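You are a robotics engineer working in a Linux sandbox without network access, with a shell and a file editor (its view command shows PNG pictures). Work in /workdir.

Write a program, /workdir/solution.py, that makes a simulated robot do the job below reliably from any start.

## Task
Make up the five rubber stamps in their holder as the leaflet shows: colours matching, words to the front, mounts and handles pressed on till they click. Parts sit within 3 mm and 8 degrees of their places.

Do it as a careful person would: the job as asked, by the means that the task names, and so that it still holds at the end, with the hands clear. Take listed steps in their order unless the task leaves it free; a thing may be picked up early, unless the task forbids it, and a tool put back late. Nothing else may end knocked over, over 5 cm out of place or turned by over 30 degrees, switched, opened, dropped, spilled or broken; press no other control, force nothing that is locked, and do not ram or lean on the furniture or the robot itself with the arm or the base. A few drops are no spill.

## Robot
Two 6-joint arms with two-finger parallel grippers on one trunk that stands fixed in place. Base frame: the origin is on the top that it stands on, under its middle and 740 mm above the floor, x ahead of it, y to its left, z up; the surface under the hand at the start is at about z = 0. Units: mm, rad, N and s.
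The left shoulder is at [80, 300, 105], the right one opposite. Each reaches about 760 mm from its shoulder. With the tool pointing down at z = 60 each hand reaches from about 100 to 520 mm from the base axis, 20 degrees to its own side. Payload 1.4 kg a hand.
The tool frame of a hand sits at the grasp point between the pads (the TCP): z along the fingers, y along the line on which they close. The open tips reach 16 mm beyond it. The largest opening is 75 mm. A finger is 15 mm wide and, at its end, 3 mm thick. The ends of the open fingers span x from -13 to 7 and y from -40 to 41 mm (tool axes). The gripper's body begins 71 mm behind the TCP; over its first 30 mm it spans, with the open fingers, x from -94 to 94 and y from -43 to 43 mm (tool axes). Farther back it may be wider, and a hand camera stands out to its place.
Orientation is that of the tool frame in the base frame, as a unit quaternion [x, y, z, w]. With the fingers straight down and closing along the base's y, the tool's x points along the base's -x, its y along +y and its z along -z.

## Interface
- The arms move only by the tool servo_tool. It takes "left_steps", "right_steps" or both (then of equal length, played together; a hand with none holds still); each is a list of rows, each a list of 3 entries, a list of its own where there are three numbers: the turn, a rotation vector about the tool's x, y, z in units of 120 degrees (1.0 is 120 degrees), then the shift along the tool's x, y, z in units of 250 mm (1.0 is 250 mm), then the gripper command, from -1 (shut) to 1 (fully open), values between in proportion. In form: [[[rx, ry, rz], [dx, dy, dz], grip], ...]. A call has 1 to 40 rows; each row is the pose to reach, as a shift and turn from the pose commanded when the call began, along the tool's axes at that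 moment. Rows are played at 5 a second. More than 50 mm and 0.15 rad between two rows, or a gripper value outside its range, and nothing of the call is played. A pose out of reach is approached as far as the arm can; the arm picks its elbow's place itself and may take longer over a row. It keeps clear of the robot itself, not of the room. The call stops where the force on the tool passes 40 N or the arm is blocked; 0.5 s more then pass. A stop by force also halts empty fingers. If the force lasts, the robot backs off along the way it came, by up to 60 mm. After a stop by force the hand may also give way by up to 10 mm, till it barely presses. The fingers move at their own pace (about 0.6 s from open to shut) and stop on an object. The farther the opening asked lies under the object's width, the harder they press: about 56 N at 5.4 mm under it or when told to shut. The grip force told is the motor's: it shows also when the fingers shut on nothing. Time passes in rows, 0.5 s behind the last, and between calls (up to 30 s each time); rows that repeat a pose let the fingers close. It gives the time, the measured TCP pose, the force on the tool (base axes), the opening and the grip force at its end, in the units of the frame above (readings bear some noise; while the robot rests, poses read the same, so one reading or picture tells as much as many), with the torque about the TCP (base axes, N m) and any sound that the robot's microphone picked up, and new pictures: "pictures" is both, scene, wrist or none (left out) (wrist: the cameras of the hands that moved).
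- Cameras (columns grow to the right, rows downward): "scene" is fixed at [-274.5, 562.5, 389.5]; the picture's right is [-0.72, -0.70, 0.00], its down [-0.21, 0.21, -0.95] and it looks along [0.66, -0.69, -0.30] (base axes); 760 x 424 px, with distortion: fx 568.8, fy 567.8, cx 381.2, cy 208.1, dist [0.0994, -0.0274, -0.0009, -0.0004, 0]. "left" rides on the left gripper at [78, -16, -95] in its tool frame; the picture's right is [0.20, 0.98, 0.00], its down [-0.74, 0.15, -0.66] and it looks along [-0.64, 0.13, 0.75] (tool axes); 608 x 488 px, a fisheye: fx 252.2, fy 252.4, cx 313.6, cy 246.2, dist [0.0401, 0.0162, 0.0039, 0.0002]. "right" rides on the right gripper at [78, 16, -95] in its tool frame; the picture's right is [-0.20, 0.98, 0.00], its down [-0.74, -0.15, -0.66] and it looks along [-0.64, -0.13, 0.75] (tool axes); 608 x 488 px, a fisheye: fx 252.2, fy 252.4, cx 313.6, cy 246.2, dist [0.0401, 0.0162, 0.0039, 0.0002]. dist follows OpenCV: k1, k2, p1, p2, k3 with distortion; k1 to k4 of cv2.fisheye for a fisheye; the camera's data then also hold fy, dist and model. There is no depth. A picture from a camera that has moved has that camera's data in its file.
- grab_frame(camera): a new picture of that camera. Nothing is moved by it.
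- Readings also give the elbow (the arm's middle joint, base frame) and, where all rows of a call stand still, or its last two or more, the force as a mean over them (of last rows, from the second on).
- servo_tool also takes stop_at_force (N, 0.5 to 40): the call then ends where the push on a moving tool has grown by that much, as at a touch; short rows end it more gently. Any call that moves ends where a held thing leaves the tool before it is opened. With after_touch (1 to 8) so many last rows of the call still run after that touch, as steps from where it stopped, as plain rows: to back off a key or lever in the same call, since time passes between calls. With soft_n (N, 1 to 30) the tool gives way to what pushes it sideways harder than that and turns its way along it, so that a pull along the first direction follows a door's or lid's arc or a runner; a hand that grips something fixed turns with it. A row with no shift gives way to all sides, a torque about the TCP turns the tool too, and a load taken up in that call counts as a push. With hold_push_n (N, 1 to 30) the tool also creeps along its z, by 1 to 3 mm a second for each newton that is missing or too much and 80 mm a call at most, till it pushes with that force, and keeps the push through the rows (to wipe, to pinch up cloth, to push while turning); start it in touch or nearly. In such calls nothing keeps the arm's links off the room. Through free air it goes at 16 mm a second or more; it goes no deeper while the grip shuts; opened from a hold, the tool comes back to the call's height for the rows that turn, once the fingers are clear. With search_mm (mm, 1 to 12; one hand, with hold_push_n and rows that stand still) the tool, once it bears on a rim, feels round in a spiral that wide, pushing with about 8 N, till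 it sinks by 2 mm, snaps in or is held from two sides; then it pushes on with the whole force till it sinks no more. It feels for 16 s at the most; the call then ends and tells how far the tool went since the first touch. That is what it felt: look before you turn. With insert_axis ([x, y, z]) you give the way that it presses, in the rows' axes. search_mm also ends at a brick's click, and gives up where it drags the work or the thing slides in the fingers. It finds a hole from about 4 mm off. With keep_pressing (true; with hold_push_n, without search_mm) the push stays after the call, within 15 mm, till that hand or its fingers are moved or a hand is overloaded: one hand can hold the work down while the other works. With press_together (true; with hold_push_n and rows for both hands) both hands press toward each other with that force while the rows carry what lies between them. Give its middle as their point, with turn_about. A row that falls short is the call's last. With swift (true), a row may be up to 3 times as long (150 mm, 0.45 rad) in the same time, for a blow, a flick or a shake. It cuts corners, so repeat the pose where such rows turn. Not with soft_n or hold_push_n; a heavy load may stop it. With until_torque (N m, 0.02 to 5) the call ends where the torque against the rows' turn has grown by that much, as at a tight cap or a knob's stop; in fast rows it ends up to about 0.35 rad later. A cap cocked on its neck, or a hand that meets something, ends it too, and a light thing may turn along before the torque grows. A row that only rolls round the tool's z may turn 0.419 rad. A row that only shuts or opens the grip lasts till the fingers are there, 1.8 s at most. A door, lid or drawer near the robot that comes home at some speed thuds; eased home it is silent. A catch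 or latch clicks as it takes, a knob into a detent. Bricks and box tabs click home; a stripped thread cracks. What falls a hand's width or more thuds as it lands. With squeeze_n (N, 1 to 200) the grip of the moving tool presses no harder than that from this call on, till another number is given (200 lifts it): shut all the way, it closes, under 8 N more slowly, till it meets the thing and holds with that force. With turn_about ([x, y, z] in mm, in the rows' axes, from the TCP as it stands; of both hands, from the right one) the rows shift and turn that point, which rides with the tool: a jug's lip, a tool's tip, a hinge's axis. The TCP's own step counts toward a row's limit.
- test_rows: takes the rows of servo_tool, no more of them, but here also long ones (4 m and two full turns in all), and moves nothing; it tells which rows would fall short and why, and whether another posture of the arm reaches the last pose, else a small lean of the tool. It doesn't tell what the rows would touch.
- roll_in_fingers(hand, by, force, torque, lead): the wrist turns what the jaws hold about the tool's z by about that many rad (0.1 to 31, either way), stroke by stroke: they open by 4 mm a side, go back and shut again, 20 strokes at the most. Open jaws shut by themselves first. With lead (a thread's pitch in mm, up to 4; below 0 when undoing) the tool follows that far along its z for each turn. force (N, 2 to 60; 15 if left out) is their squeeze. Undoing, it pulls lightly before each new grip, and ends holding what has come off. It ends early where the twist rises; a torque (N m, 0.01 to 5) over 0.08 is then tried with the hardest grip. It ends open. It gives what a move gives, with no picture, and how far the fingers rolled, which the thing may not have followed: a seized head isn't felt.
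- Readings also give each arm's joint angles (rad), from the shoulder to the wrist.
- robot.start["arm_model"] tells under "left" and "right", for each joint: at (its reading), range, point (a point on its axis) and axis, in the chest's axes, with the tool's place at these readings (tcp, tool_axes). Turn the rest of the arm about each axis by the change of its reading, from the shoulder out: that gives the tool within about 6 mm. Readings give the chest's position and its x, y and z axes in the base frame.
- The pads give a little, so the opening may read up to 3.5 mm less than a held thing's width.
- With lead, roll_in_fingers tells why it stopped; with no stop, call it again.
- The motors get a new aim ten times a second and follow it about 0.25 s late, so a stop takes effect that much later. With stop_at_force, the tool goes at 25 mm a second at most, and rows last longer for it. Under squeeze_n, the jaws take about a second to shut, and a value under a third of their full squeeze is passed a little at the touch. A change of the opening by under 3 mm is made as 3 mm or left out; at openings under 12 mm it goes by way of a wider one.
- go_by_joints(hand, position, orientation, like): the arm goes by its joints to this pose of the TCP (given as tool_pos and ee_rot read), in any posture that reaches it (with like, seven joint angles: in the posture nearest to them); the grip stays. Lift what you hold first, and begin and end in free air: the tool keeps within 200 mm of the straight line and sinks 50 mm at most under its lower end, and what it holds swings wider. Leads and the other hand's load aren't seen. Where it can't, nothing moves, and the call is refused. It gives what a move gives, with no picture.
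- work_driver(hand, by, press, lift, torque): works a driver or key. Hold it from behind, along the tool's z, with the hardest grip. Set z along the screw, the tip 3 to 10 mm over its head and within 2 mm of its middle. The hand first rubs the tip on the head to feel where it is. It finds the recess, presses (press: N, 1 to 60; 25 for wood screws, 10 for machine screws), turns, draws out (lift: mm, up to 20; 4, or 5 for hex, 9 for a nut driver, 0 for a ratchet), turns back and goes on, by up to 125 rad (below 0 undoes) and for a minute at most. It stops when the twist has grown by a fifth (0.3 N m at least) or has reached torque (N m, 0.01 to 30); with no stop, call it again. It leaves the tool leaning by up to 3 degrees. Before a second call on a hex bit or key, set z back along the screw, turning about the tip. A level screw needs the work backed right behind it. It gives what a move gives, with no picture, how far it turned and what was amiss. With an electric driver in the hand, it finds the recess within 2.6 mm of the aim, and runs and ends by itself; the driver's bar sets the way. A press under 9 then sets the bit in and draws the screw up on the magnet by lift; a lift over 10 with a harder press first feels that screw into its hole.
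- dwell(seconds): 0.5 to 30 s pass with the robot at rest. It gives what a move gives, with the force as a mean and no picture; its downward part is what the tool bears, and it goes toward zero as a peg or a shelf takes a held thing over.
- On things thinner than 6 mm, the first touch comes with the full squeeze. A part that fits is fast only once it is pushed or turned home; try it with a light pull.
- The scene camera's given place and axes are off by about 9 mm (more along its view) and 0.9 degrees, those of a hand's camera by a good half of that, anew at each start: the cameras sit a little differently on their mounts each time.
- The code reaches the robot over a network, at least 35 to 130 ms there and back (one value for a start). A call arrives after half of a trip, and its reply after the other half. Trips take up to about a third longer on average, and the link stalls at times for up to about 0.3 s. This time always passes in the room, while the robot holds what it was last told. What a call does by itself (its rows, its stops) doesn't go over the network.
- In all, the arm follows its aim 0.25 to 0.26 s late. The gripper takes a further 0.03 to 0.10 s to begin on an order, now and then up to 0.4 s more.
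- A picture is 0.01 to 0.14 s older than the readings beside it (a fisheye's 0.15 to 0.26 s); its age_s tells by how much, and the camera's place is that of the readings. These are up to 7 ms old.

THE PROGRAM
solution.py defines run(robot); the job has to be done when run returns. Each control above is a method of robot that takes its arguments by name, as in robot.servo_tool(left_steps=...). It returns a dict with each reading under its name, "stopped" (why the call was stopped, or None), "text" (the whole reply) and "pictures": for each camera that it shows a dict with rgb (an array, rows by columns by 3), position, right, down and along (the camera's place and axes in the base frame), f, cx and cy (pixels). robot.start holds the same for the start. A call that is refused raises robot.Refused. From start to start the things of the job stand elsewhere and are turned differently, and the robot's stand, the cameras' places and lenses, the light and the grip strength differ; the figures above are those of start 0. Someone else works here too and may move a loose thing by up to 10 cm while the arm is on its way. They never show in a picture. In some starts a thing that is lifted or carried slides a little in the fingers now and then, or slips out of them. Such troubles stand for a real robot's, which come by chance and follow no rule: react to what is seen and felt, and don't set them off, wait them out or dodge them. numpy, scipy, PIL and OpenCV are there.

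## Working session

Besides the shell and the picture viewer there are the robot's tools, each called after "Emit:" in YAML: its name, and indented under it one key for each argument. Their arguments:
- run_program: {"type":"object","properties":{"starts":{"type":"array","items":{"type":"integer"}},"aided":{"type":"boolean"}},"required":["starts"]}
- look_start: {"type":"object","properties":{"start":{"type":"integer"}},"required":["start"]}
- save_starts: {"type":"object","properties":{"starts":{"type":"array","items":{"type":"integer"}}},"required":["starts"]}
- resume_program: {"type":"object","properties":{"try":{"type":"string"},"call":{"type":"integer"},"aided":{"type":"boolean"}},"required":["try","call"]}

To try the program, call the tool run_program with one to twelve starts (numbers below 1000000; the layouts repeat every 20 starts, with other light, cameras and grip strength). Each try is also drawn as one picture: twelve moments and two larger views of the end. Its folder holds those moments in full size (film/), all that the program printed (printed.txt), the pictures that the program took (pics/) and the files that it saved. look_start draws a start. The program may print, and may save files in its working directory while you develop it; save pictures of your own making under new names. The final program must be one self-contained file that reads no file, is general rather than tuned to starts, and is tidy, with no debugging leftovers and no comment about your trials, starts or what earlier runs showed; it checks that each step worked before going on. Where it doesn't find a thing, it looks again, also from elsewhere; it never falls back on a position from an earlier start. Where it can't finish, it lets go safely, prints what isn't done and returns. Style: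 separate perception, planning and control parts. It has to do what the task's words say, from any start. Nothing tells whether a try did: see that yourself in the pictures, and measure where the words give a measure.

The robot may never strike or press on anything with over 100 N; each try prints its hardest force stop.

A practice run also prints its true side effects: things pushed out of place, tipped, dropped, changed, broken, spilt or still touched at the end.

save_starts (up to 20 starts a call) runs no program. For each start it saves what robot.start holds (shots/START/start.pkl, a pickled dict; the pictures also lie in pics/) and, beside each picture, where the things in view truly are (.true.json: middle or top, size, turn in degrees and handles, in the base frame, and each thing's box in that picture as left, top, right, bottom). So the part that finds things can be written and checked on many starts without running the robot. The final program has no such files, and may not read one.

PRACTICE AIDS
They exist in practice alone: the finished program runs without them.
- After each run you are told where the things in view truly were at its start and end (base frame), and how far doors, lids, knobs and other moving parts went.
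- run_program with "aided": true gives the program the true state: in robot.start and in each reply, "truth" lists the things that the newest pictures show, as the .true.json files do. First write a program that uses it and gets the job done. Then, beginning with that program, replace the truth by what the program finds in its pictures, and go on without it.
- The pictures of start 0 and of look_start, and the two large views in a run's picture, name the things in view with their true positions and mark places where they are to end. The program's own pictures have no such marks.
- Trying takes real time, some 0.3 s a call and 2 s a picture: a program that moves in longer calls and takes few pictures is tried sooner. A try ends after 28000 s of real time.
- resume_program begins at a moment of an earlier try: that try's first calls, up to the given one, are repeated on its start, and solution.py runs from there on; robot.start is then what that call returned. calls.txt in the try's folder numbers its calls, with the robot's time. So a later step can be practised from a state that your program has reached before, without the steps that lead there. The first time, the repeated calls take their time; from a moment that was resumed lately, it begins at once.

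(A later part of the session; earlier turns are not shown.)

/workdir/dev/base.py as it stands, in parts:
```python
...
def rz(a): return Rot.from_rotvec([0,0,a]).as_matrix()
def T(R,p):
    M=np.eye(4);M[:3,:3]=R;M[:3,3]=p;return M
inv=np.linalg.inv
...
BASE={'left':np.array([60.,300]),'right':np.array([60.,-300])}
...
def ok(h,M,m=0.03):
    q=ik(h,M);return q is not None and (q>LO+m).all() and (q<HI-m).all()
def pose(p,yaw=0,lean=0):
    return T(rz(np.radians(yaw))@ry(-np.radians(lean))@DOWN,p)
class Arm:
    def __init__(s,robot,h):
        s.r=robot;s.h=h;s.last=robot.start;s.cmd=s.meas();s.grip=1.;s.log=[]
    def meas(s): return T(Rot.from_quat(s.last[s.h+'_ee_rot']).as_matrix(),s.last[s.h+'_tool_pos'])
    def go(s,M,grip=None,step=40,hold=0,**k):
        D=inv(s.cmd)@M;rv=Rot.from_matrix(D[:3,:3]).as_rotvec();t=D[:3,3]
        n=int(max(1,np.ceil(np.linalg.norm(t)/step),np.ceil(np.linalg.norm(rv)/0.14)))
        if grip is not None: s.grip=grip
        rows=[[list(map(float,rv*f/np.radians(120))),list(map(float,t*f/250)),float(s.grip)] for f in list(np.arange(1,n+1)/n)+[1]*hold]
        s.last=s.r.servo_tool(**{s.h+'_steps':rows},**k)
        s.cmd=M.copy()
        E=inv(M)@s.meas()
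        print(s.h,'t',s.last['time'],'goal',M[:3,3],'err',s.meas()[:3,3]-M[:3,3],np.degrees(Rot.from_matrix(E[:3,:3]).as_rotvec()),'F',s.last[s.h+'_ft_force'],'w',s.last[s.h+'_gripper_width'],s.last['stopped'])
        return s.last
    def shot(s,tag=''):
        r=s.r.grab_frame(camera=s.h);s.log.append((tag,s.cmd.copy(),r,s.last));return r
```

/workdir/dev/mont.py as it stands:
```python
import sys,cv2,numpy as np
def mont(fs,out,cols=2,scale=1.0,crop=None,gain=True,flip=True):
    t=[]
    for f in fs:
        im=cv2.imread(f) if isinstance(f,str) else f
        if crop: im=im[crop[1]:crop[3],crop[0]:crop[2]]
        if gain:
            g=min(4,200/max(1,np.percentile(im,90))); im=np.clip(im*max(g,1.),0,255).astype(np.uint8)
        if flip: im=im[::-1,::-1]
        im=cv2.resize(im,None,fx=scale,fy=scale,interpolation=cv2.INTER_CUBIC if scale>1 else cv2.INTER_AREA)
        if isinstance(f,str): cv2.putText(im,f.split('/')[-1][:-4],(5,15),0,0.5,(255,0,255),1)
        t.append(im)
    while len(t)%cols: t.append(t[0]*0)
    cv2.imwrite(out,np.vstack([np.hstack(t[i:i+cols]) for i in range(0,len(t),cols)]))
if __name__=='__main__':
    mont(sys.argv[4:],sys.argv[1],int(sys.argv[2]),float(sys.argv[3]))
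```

View /workdir/pics/a.png

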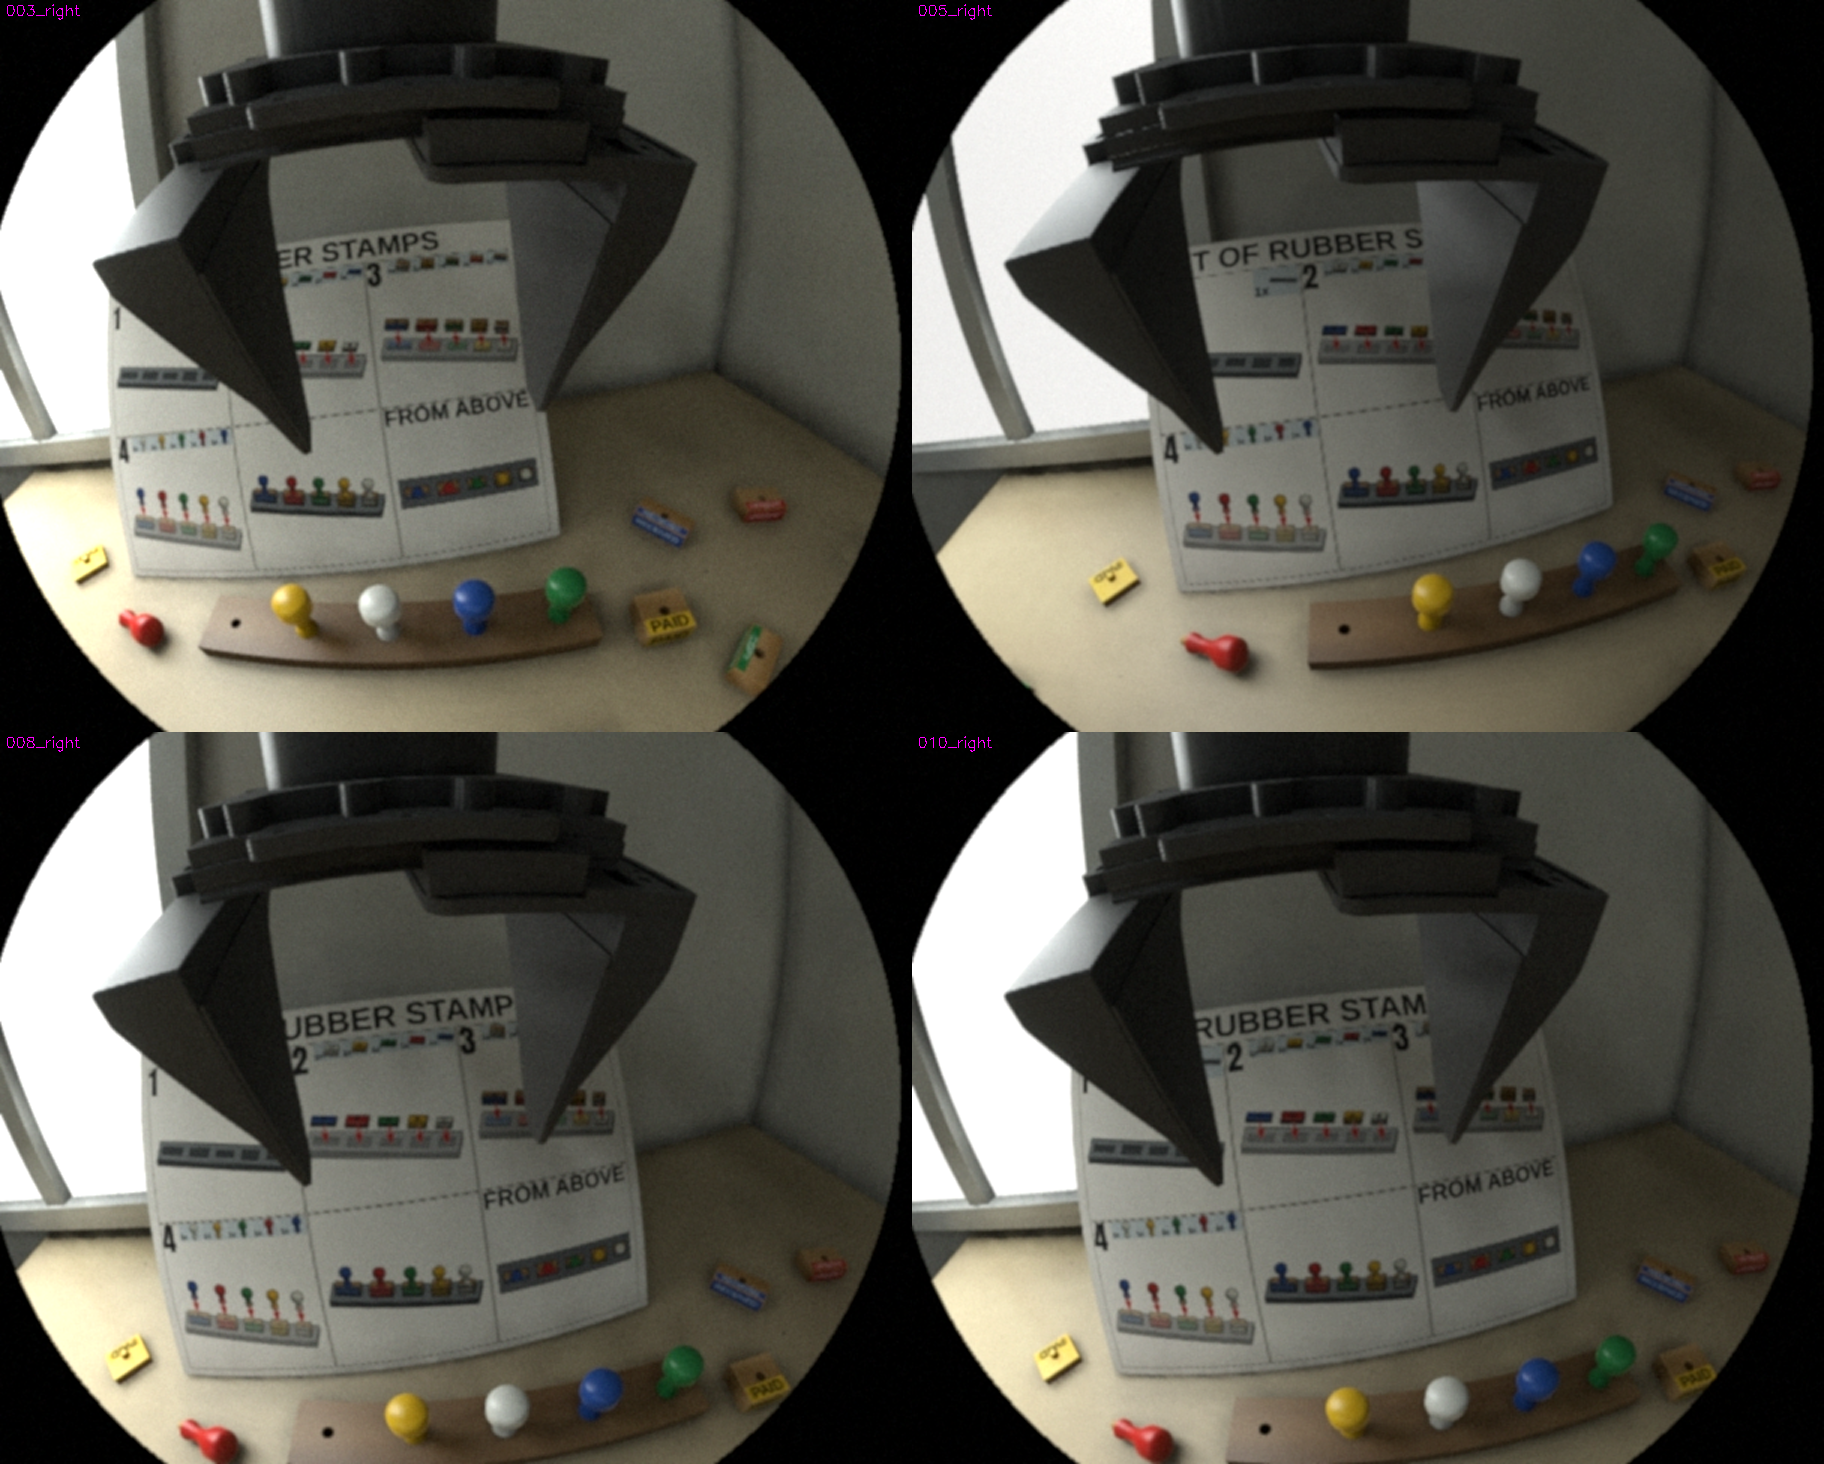

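View /workdir/pics/b.png

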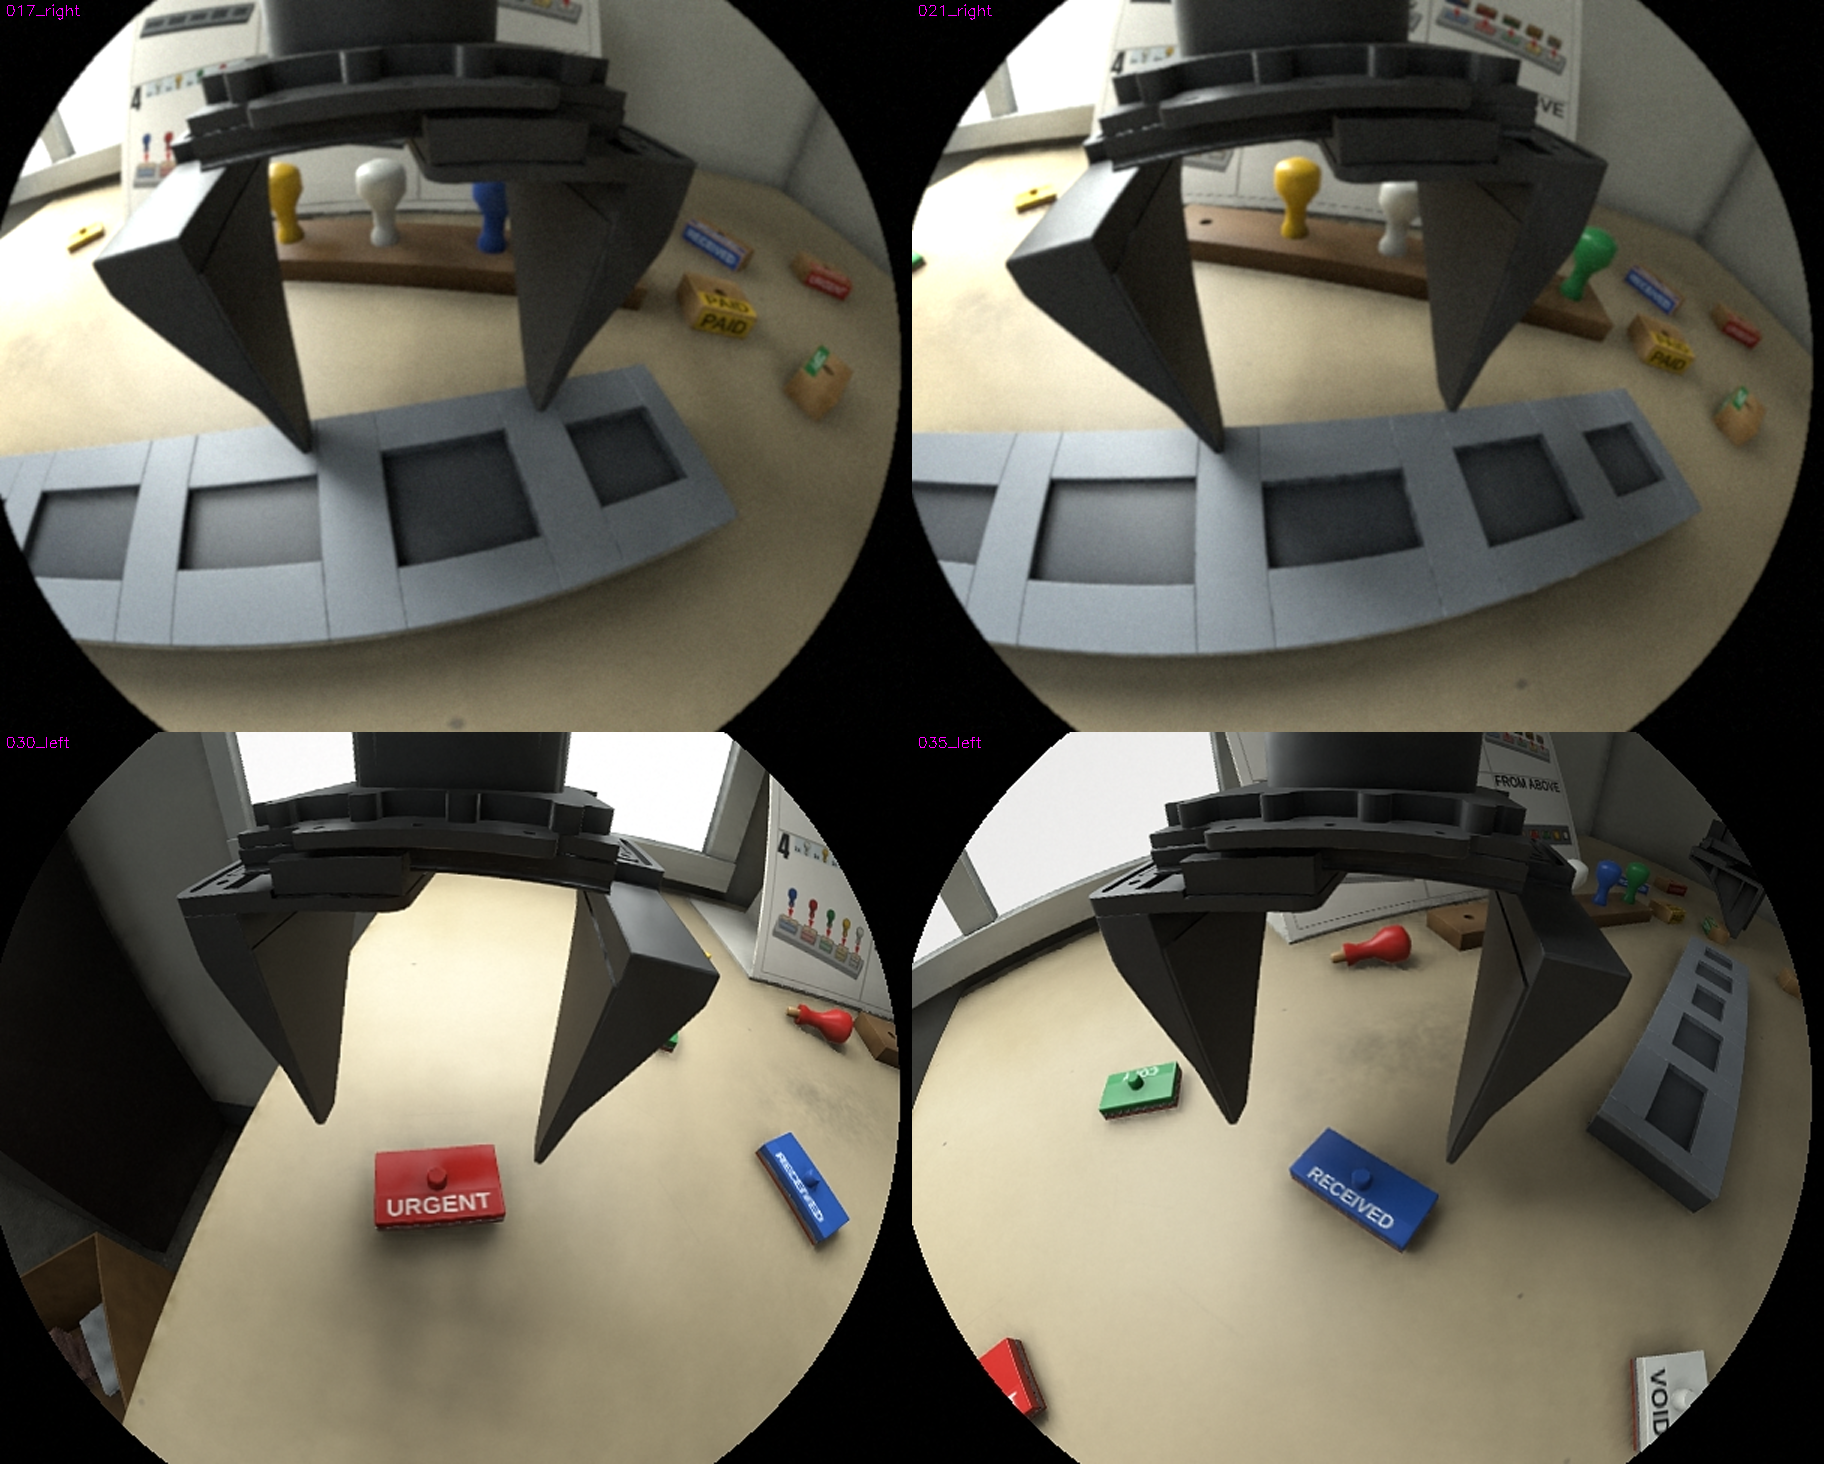

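```bash
cd /workdir; python - <<'E'
import pickle,numpy as np,sys
sys.path.insert(0,'dev')
from base import *
from mont import mont
np.set_printoptions(precision=3)
for s in range(0,20,3):
    st=pickle.load(open(f'shots/{s}/start.pkl','rb'))
    for h in('left','right'):
        p=st['pictures'][h];M=T(Rot.from_quat(st[h+'_ee_rot']).as_matrix(),st[h+'_tool_pos'])
        C=inv(M)@T(np.array([p['right'],p['down'],p['along']]).T,p['position'])
        print(s,h,p['rgb'].shape,p['f'],p['fy'],p['cx'],p['cy'],p['dist'],C[:3,3],C[:3,2],C[:3,0])
mont([f'shots/{s}/pics/000_right.png' for s in (1,2,5,6,8,11,12,15,16,17,18,19)],'pics/a.png',4,0.8,gain=False)
E
```

```text
0 left (488, 608, 3) 252.2 252.4 313.6 246.2 [0.04  0.016 0.004 0.   ] [ 77.94  -16.228 -94.596] [-0.644  0.132  0.754] [ 0.201  0.98  -0.   ]
0 right (488, 608, 3) 252.2 252.4 313.6 246.2 [0.04  0.016 0.004 0.   ] [ 77.804  16.733 -94.996] [-0.644 -0.134  0.753] [-0.203  0.979  0.   ]
3 left (488, 608, 3) 252.2 252.4 313.6 246.2 [0.04  0.016 0.004 0.   ] [ 78.331 -15.725 -94.19 ] [-0.643  0.134  0.754] [ 0.203  0.979 -0.   ]
3 right (488, 608, 3) 252.2 252.4 313.6 246.2 [0.04  0.016 0.004 0.   ] [ 78.078  15.337 -94.819] [-0.642 -0.133  0.755] [-0.202  0.979  0.001]
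6 left (488, 608, 3) 252.2 252.4 313.6 246.2 [0.04  0.016 0.004 0.   ] [ 77.499 -15.719 -94.175] [-0.644  0.135  0.753] [ 0.204  0.979 -0.002]
6 right (488, 608, 3) 252.2 252.4 313.6 246.2 [0.04  0.016 0.004 0.   ] [ 78.583  16.085 -95.071] [-0.645 -0.132  0.753] [-0.201  0.979 -0.001]
9 left (488, 608, 3) 252.2 252.4 313.6 246.2 [0.04  0.016 0.004 0.   ] [ 77.693 -15.682 -94.601] [-0.643  0.134  0.754] [ 0.203  0.979 -0.   ]
9 right (488, 608, 3) 252.2 252.4 313.6 246.2 [0.04  0.016 0.004 0.   ] [ 78.461  16.379 -94.942] [-0.644 -0.135  0.753] [-0.203  0.979  0.001]
12 left (488, 608, 3) 252.2 252.4 313.6 246.2 [0.04  0.016 0.004 0.   ] [ 77.548 -15.931 -94.11 ] [-0.643  0.134  0.754] [ 0.203  0.979 -0.001]
12 right (488, 608, 3) 252.2 252.4 313.6 246.2 [0.04  0.016 0.004 0.   ] [ 78.318  16.284 -95.088] [-0.642 -0.133  0.755] [-0.203  0.979 -0.   ]
15 left (488, 608, 3) 252.2 252.4 313.6 246.2 [0.04  0.016 0.004 0.   ] [ 77.853 -16.132 -94.386] [-0.642  0.135  0.754] [ 0.205  0.979 -0.001]
15 right (488, 608, 3) 252.2 252.4 313.6 246.2 [0.04  0.016 0.004 0.   ] [ 78.438  16.08  -94.752] [-0.643 -0.135  0.754] [-0.203  0.979  0.002]
18 left (488, 608, 3) 252.2 252.4 313.6 246.2 [0.04  0.016 0.004 0.   ] [ 78.31  -16.697 -94.578] [-0.643  0.133  0.754] [ 0.201  0.98  -0.001]
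18 right (488, 608, 3) 252.2 252.4 313.6 246.2 [0.04  0.016 0.004 0.   ] [ 77.17   16.377 -94.835] [-0.642 -0.134  0.755] [-0.204  0.979 -0.   ]
```

View /workdir/pics/a.png

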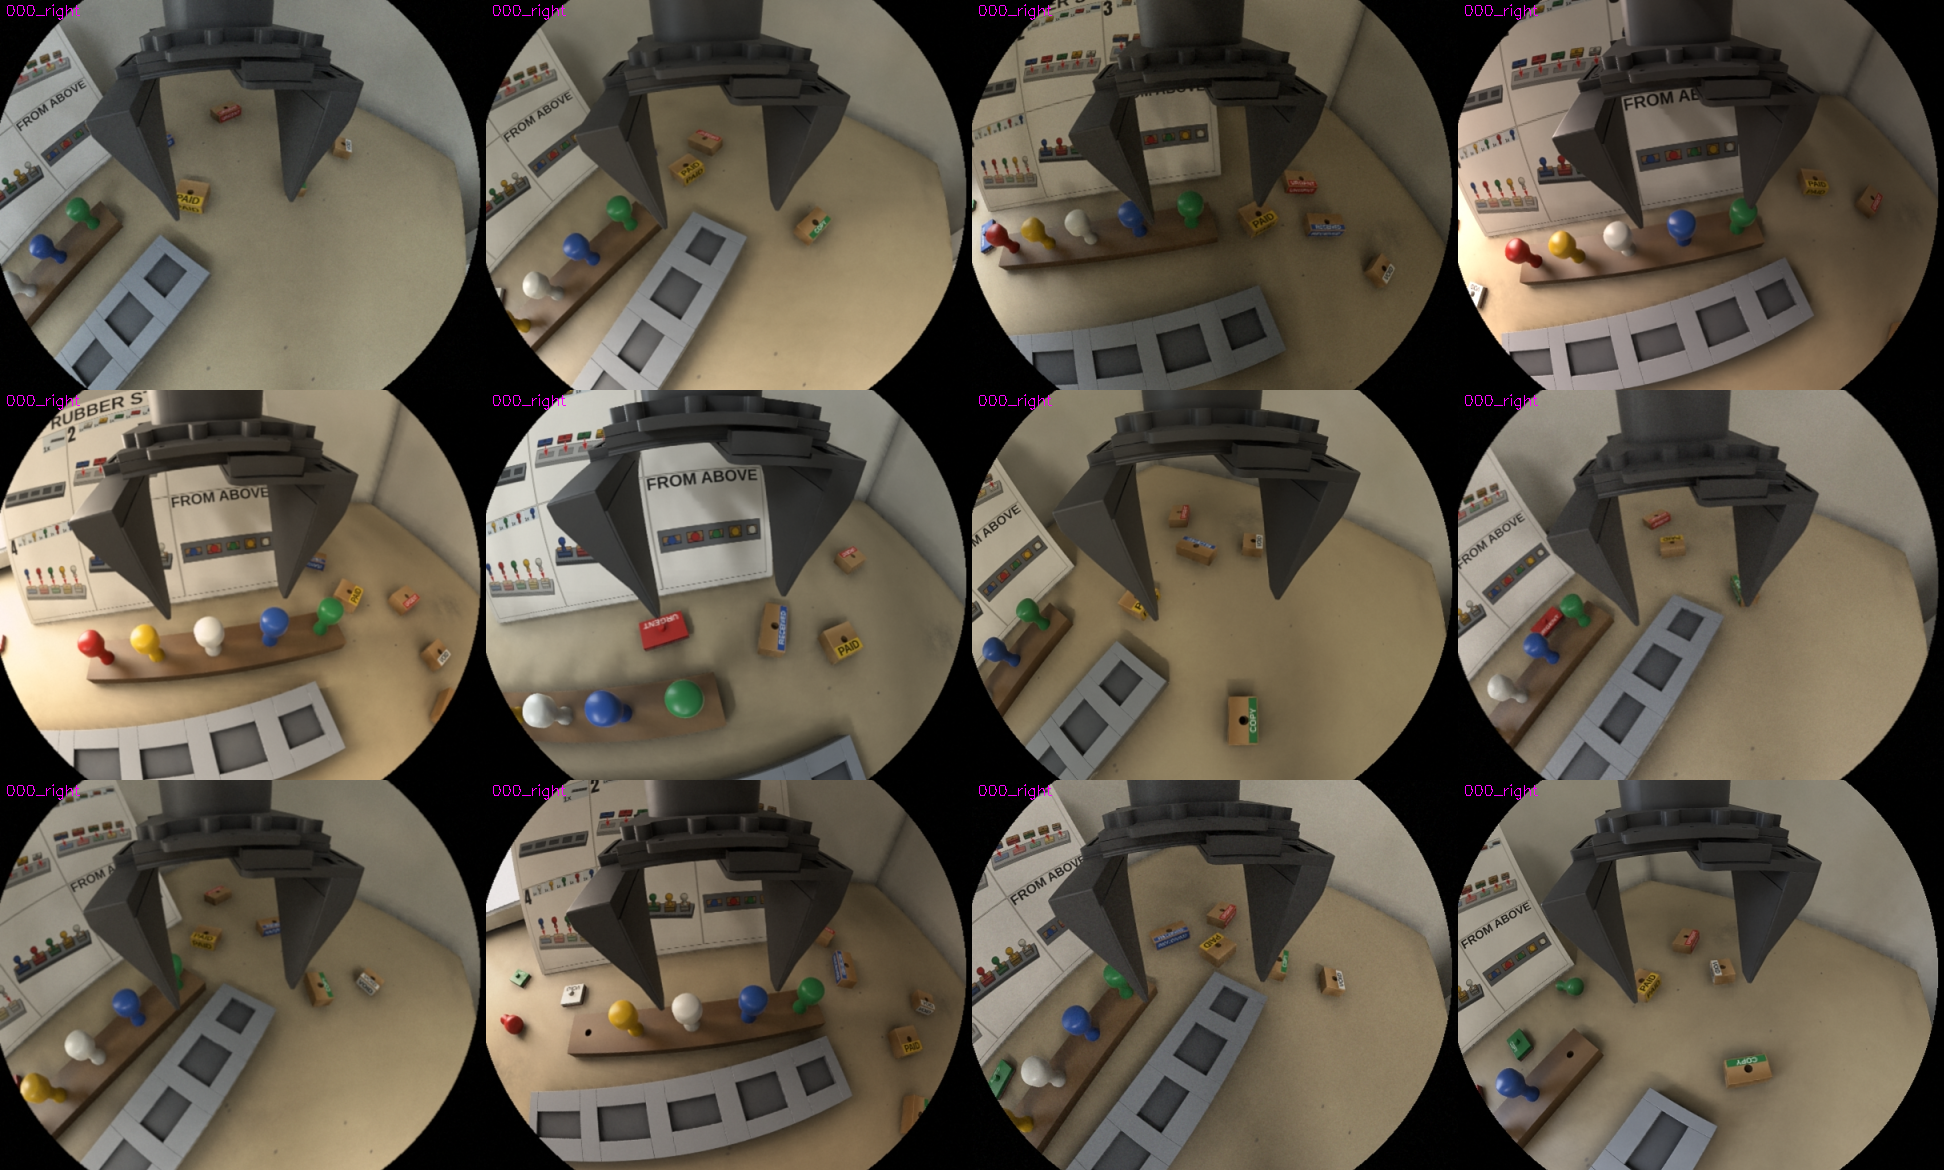

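Emit:
look_start:
  start: 19

```text
time: 0.0
left_tool_pos: [306.5, 296.1, 178.3]
left_ee_rot: [0.002, 0.97, -0.004, 0.244]
left_ft_force: [0.0, -0.7, -0.3]
left_wrist_torque: [0.0, 0.01, -0.02]
left_gripper_width: 75.0
left_grip_force: 0.0
left_joint angles: [0.01, -0.363, 0.0, 1.937, 1.075, 1.566, 0.007]
left_elbow: [-14.1, 300.9, 352.0]
right_tool_pos: [399.2, -296.9, 127.2]
right_ee_rot: [0.001, 1.0, 0.002, -0.01]
right_ft_force: [0.7, -0.6, 0.0]
right_wrist_torque: [-0.01, -0.01, 0.01]
right_gripper_width: 75.0
right_grip_force: 0.1
right_joint angles: [0.007, 0.459, 0.0, 1.253, 1.45, 1.567, 0.009]
right_elbow: [196.9, -299.0, 342.2]
chest position: [0.0, -0.1, 105.0]
chest axes: [[1.0, 0.0, 0.0], [0.0, 1.0, 0.0], [0.0, 0.0, 1.0]]
pictures: runs/005_start19/pics/000_scene.png, runs/005_start19/pics/000_right.png, runs/005_start19/pics/000_left.png
```

```bash
cd /workdir; python - <<'E'
import cv2,numpy as np
a=cv2.imread('runs/005_start19/pics/000_scene.png')
b=cv2.resize(cv2.imread('shots/19/pics/000_scene.png')[200:370,280:560],None,fx=2.5,fy=2.5,interpolation=cv2.INTER_CUBIC)[:424]
cv2.imwrite('pics/a.png',np.hstack([a,b]))
E
cat runs/004_start0/calls.txt | head -8 | cut -c1-200
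```

```text
1 1.2 s servo_tool
2 2.7 s servo_tool
3 2.7 s grab_frame
4 4.3 s servo_tool
5 4.3 s grab_frame
6 5.5 s servo_tool
7 5.5 s grab_frame
8 6.3 s servo_tool
```

View /workdir/pics/a.png

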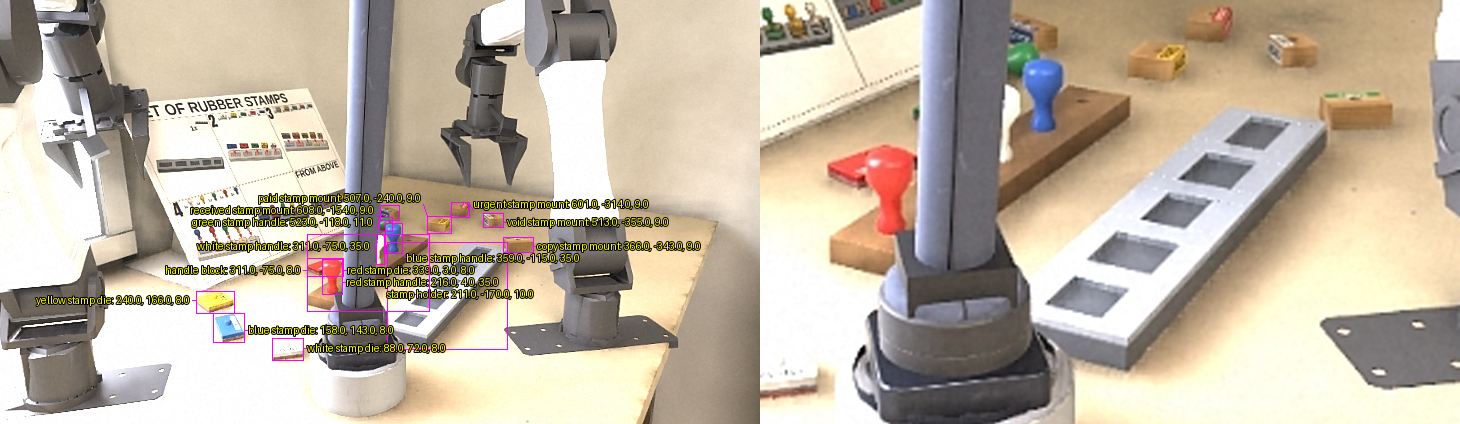

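```bash
cd /workdir && python - <<'E'
s=open('dev/base.py').read()
s=s.replace("D=inv(s.cmd)@M;","assert ok(s.h,M),M\n        D=inv(s.meas())@M;")
s=s.replace("        print(s.h,'t'","        if s.verbose: print(s.h,'t'").replace("s.log=[]","s.log=[];s.verbose=False")
s+='''
def truth(start):
    import sys;sys.path.insert(0,'/workdir')
    import json,glob
    d={}
    for f in glob.glob(f'/workdir/shots/{start%20}/pics/*.true.json'):
        for t in json.load(open(f))['things']: d[t['name']]=t
    return d
def startno(): return int(os.getcwd().split('start')[-1].split('_')[0])
'''
open('dev/base.py','w').write(s)
E
cat > solution.py <<'E'
import sys;sys.path.insert(0,'/workdir/dev')
from base import *
def run(robot):
    tr=truth(startno());H=tr['stamp holder'];c=np.array(H['centre']);hy=H['yaw']+90
    if abs(hy)>120: hy-=180
    u=rz(np.radians(hy))
    a=Arm(robot,'right');rng=np.random.default_rng(1)
    a.go(pose([300,-297,130],0,10),hold=1)
    for g in (1,0.5,0,-0.5,-1,1):
        a.go(pose([300,-297,130],0,10),grip=g,hold=5);a.shot('grip')
    n=0
    while n<45:
        p=c+u@np.array([rng.uniform(-40,30),rng.uniform(-140,140),0]);p[2]=rng.uniform(95,150) if n%3 else rng.uniform(85,95)
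        M=pose(p,hy+rng.uniform(-60,60),rng.uniform(-10,20))
        if not ok('right',M,0.08) or p[1]>-90: continue
        a.go(M,hold=2);a.shot('holder');n+=1
    a.go(pose([300,-297,130],0,10),hold=1)
    b=Arm(robot,'left')
    for g in (1,0.5,0,-0.5,-1,1):
        b.go(pose([300,250,130],0,10),grip=g,hold=5);b.shot('grip')
    if startno()==0:
      for nm,arm in (('paid stamp mount',a),('copy stamp mount',a),('void stamp mount',a),('received stamp mount',a),('red stamp die',b),('blue stamp die',b),('green stamp die',b),('red stamp handle',b)):
        t=tr[nm]
        for y in (-50,0,50):
            p=np.array(t['centre'],float);d=p[:2]-BASE[arm.h];y=y+np.degrees(np.arctan2(d[1],d[0]))
            p+=rz(np.radians(y))@[10,0,0];p[2]=60 if nm!='paid stamp mount' else 95
            M=pose(p,y,0)
            if ok(arm.h,M):
                arm.go(pose(p+[0,0,30],y,0) if ok(arm.h,pose(p+[0,0,30],y,0)) else M);arm.go(M,hold=2);arm.shot(nm)
        U=arm.meas();U[2,3]=100
        if ok(arm.h,U): arm.go(U)
    pickle.dump((a.log,b.log),open('log.pkl','wb'))
E
```

```text
(no output)
```

Emit:
run_program:
  starts: [0,8,11]

```text
start 0: the program ran to its end; ended at 196 s after 178 calls; force stops 0; side effects: none; picture: runs/006_start0/film.png
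truly, at the start (base frame, mm): stamp holder middle [271.0, -198.0, 10.0], turned -79.0 degrees; blue stamp die middle [309.0, 81.0, 8.0], turned -158.0 degrees; red stamp die middle [294.0, 266.0, 8.0], turned -77.0 degrees; green stamp die middle [417.0, 156.0, 8.0], turned 70.0 degrees; yellow stamp die middle [530.0, 87.0, 8.0], turned 134.0 degrees; white stamp die middle [166.0, 36.0, 8.0], turned 140.0 degrees; received stamp mount middle [480.0, -498.0, 9.0], turned -151.0 degrees; blue stamp handle middle [434.0, -303.0, 35.0], turned -98.0 degrees; urgent stamp mount middle [452.0, -612.0, 9.0], turned -113.0 degrees; red stamp handle middle [458.0, -19.0, 11.0], turned 113.0 degrees; copy stamp mount middle [334.0, -483.0, 9.0], turned 118.0 degrees; green stamp handle middle [425.0, -364.0, 35.0], turned -98.0 degrees; paid stamp mount middle [396.0, -439.0, 9.0], turned -102.0 degrees; yellow stamp handle middle [450.0, -180.0, 35.0], turned -98.0 degrees; void stamp mount middle [216.0, -471.0, 9.0], turned -68.0 degrees; white stamp handle middle [442.0, -241.0, 35.0], turned -98.0 degrees
truly, at the end (base frame, mm): stamp holder middle [271.0, -198.0, 10.0], turned -79.0 degrees; blue stamp die middle [309.0, 81.0, 8.0], turned -158.0 degrees; red stamp die middle [294.0, 266.0, 8.0], turned -77.0 degrees; green stamp die middle [417.0, 156.0, 8.0], turned 70.0 degrees; yellow stamp die middle [530.0, 87.0, 8.0], turned 134.0 degrees; white stamp die middle [166.0, 36.0, 8.0], turned 140.0 degrees; received stamp mount middle [480.0, -498.0, 9.0], turned -151.0 degrees; blue stamp handle middle [434.0, -303.0, 35.0], turned -98.0 degrees; urgent stamp mount middle [452.0, -612.0, 9.0], turned -113.0 degrees; red stamp handle middle [458.0, -19.0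, 11.0], turned 113.0 degrees; copy stamp mount middle [334.0, -483.0, 9.0], turned 118.0 degrees; green stamp handle middle [425.0, -364.0, 35.0], turned -98.0 degrees; paid stamp mount middle [396.0, -439.0, 9.0], turned -102.0 degrees; yellow stamp handle middle [450.0, -180.0, 35.0], turned -98.0 degrees; void stamp mount middle [216.0, -471.0, 9.0], turned -68.0 degrees; white stamp handle middle [442.0, -241.0, 35.0], turned -98.0 degrees

start 8: the program ran to its end; ended at 131 s after 116 calls; force stops 0; side effects: none; picture: runs/006_start8/film.png
truly, at the start (base frame, mm): stamp holder middle [313.0, -199.0, 10.0], turned -90.0 degrees; blue stamp die middle [198.0, -47.0, 8.0], turned 48.0 degrees; red stamp die middle [476.0, 103.0, 8.0], turned -69.0 degrees; green stamp die middle [189.0, -210.0, 8.0], turned 125.0 degrees; yellow stamp die middle [273.0, 101.0, 8.0], turned 129.0 degrees; white stamp die middle [426.0, 213.0, 8.0], turned 116.0 degrees; received stamp mount middle [529.0, -459.0, 9.0], turned -125.0 degrees; blue stamp handle middle [409.0, -340.0, 35.0], turned -95.0 degrees; urgent stamp mount middle [401.0, -573.0, 9.0], turned -82.0 degrees; red stamp handle middle [426.0, -155.0, 35.0], turned -95.0 degrees; copy stamp mount middle [244.0, -513.0, 9.0], turned -69.0 degrees; green stamp handle middle [403.0, -402.0, 35.0], turned -95.0 degrees; paid stamp mount middle [441.0, -475.0, 9.0], turned -56.0 degrees; yellow stamp handle middle [421.0, -217.0, 35.0], turned -95.0 degrees; void stamp mount middle [307.0, -551.0, 9.0], turned -84.0 degrees; white stamp handle middle [415.0, -278.0, 35.0], turned -95.0 degrees
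truly, at the end (base frame, mm): stamp holder middle [313.0, -199.0, 10.0], turned -90.0 degrees; blue stamp die middle [198.0, -47.0, 8.0], turned 48.0 degrees; red stamp die middle [476.0, 103.0, 8.0], turned -69.0 degrees; green stamp die middle [189.0, -210.0, 8.0], turned 125.0 degrees; yellow stamp die middle [273.0, 101.0, 8.0], turned 129.0 degrees; white stamp die middle [426.0, 213.0, 8.0], turned 116.0 degrees; received stamp mount middle [529.0, -459.0, 9.0], turned -125.0 degrees; blue stamp handle middle [409.0, -340.0, 35.0], turned -95.0 degrees; urgent stamp mount middle [401.0, -573.0, 9.0], turned -82.0 degrees; red stamp handle middle [426.0, -155.0, 35.0], turned -95.0 degrees; copy stamp mount middle [244.0, -513.0, 9.0], turned -69.0 degrees; green stamp handle middle [403.0, -402.0, 35.0], turned -95.0 degrees; paid stamp mount middle [441.0, -475.0, 9.0], turned -56.0 degrees; yellow stamp handle middle [421.0, -217.0, 35.0], turned -95.0 degrees; void stamp mount middle [307.0, -551.0, 9.0], turned -84.0 degrees; white stamp handle middle [415.0, -278.0, 35.0], turned -95.0 degrees

start 11: the program ran to its end; ended at 141 s after 116 calls; force stops 0; side effects: none; picture: runs/006_start11/film.png
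truly, at the start (base frame, mm): stamp holder middle [247.0, -220.0, 10.0], turned -90.0 degrees; blue stamp die middle [325.0, 70.0, 8.0], turned -23.0 degrees; red stamp die middle [435.0, -243.0, 8.0], turned 98.0 degrees; green stamp die middle [352.0, 196.0, 8.0], turned 67.0 degrees; yellow stamp die middle [506.0, 209.0, 8.0], turned -151.0 degrees; white stamp die middle [210.0, 173.0, 8.0], turned 151.0 degrees; received stamp mount middle [408.0, -359.0, 9.0], turned -26.0 degrees; blue stamp handle middle [352.0, -198.0, 35.0], turned -90.0 degrees; urgent stamp mount middle [485.0, -535.0, 9.0], turned 105.0 degrees; red stamp handle middle [352.0, -12.0, 35.0], turned -90.0 degrees; copy stamp mount middle [166.0, -317.0, 9.0], turned -71.0 degrees; green stamp handle middle [352.0, -260.0, 35.0], turned -90.0 degrees; paid stamp mount middle [370.0, -431.0, 9.0], turned -87.0 degrees; yellow stamp handle middle [352.0, -74.0, 35.0], turned -90.0 degrees; void stamp mount middle [155.0, -419.0, 9.0], turned -78.0 degrees; white stamp handle middle [352.0, -136.0, 35.0], turned -90.0 degrees
truly, at the end (base frame, mm): stamp holder middle [247.0, -220.0, 10.0], turned -90.0 degrees; blue stamp die middle [325.0, 70.0, 8.0], turned -23.0 degrees; red stamp die middle [435.0, -243.0, 8.0], turned 98.0 degrees; green stamp die middle [352.0, 196.0, 8.0], turned 67.0 degrees; yellow stamp die middle [506.0, 209.0, 8.0], turned -151.0 degrees; white stamp die middle [210.0, 173.0, 8.0], turned 151.0 degrees; received stamp mount middle [408.0, -359.0, 9.0], turned -26.0 degrees; blue stamp handle middle [352.0, -198.0, 35.0], turned -90.0 degrees; urgent stamp mount middle [485.0, -535.0, 9.0], turned 105.0 degrees; red stamp handle middle [352.0, -12.0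, 35.0], turned -90.0 degrees; copy stamp mount middle [166.0, -317.0, 9.0], turned -71.0 degrees; green stamp handle middle [352.0, -260.0, 35.0], turned -90.0 degrees; paid stamp mount middle [370.0, -431.0, 9.0], turned -87.0 degrees; yellow stamp handle middle [352.0, -74.0, 35.0], turned -90.0 degrees; void stamp mount middle [155.0, -419.0, 9.0], turned -78.0 degrees; white stamp handle middle [352.0, -136.0, 35.0], turned -90.0 degrees
```

```bash
cd /workdir; ls runs; df -h . | tail -1
```

```text
002_start1
003_start0
004_start0
005_start19
006_start0
006_start11
006_start8
/dev/vda        252G  1.7G   80G   3% /
```

```bash
cd /workdir && cat > dev/cam.py <<'E'
from base import *
class Cam:
    def __init__(s,p):
        s.f=np.array([p['f'],p['fy']]);s.c=np.array([p['cx'],p['cy']]);s.k=np.array(p['dist'])
        s.th=np.linspace(0,1.5,600);s.td=s.dis(s.th)
    def dis(s,t):
        t2=t*t;k=s.k;return t*(1+t2*(k[0]+t2*(k[1]+t2*(k[2]+t2*k[3]))))
    def proj(s,P):
        r=np.hypot(P[...,0],P[...,1])+1e-9;t=np.arctan2(r,P[...,2])
        return P[...,:2]*(s.dis(t)/r)[...,None]*s.f+s.c
    def ray(s,uv):
        m=(np.asarray(uv,float)-s.c)/s.f;d=np.linalg.norm(m,axis=-1)+1e-12;t=np.interp(d,s.td,s.th)
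        return np.concatenate([m*(np.sin(t)/d)[...,None],np.cos(t)[...,None]],-1)
def campose(p):
    R=np.array([p['right'],p['down'],p['along']]).T
    return T(Rot.from_matrix(R).as_matrix(),p['position'])
def tf(M,P): return np.asarray(P,float)@M[:3,:3].T+M[:3,3]
def se3(v): return T(Rot.from_rotvec(v[3:6]).as_matrix(),v[:3])
def lg(M): return np.r_[M[:3,3],Rot.from_matrix(M[:3,:3]).as_rotvec()]
def rectify(img,cam,O,xr,yr,z,res):
    "O: object in camera"
    x=np.arange(xr[0],xr[1],res);y=np.arange(yr[1],yr[0],-res);X,Y=np.meshgrid(x,y)
    uv=cam.proj(tf(O,np.stack([X,Y,X*0+z],-1))).astype(np.float32)
    return cv2.remap(img,uv[...,0],uv[...,1],cv2.INTER_CUBIC)
def objT(t): return T(rz(np.radians(t['yaw'])),[t['centre'][0],t['centre'][1],0])
def bgr(im,g=True):
    im=im[...,::-1]
    if g: im=np.clip(im*max(1,min(4,220/np.percentile(im,98))),0,255)
    return np.ascontiguousarray(im).astype(np.uint8)
E
cat > dev/t1.py <<'E'
from cam import *
a,b=pickle.load(open('runs/006_start8/log.pkl','rb'));H=objT(truth(8)['stamp holder'])
t=[]
for i,(tag,cmd,r,last) in enumerate(a):
    if tag!='holder':continue
    p=r['pictures']['right'];O=inv(campose(p))@H
    t.append(bgr(rectify(p['rgb'],Cam(p),O,(-190,190),(-60,60),21,0.5)))
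cv2.imwrite('pics/a.png',np.vstack([np.hstack(t[i:i+2]) for i in (0,2,4)]))
a,b=pickle.load(open('runs/006_start0/log.pkl','rb'));tr=truth(0);t=[]
for h,l in(('right',a),('left',b)):
  for tag,cmd,r,last in l:
    if tag in tr:
        p=r['pictures'][h];uv=Cam(p).proj(tf(inv(campose(p)),tr[tag]['centre'])).astype(int)
        im=cv2.getRectSubPix(p['rgb'],(130,110),(float(uv[0]),float(uv[1])))
        t.append(cv2.resize(bgr(im)[::-1,::-1],None,fx=2.3,fy=2.3,interpolation=cv2.INTER_CUBIC))
print(len(t))
while len(t)%6:t.append(t[0]*0)
cv2.imwrite('pics/b.png',np.vstack([np.hstack(t[i:i+6]) for i in range(0,len(t),6)]))
E
python dev/t1.py
```

```text
18
```

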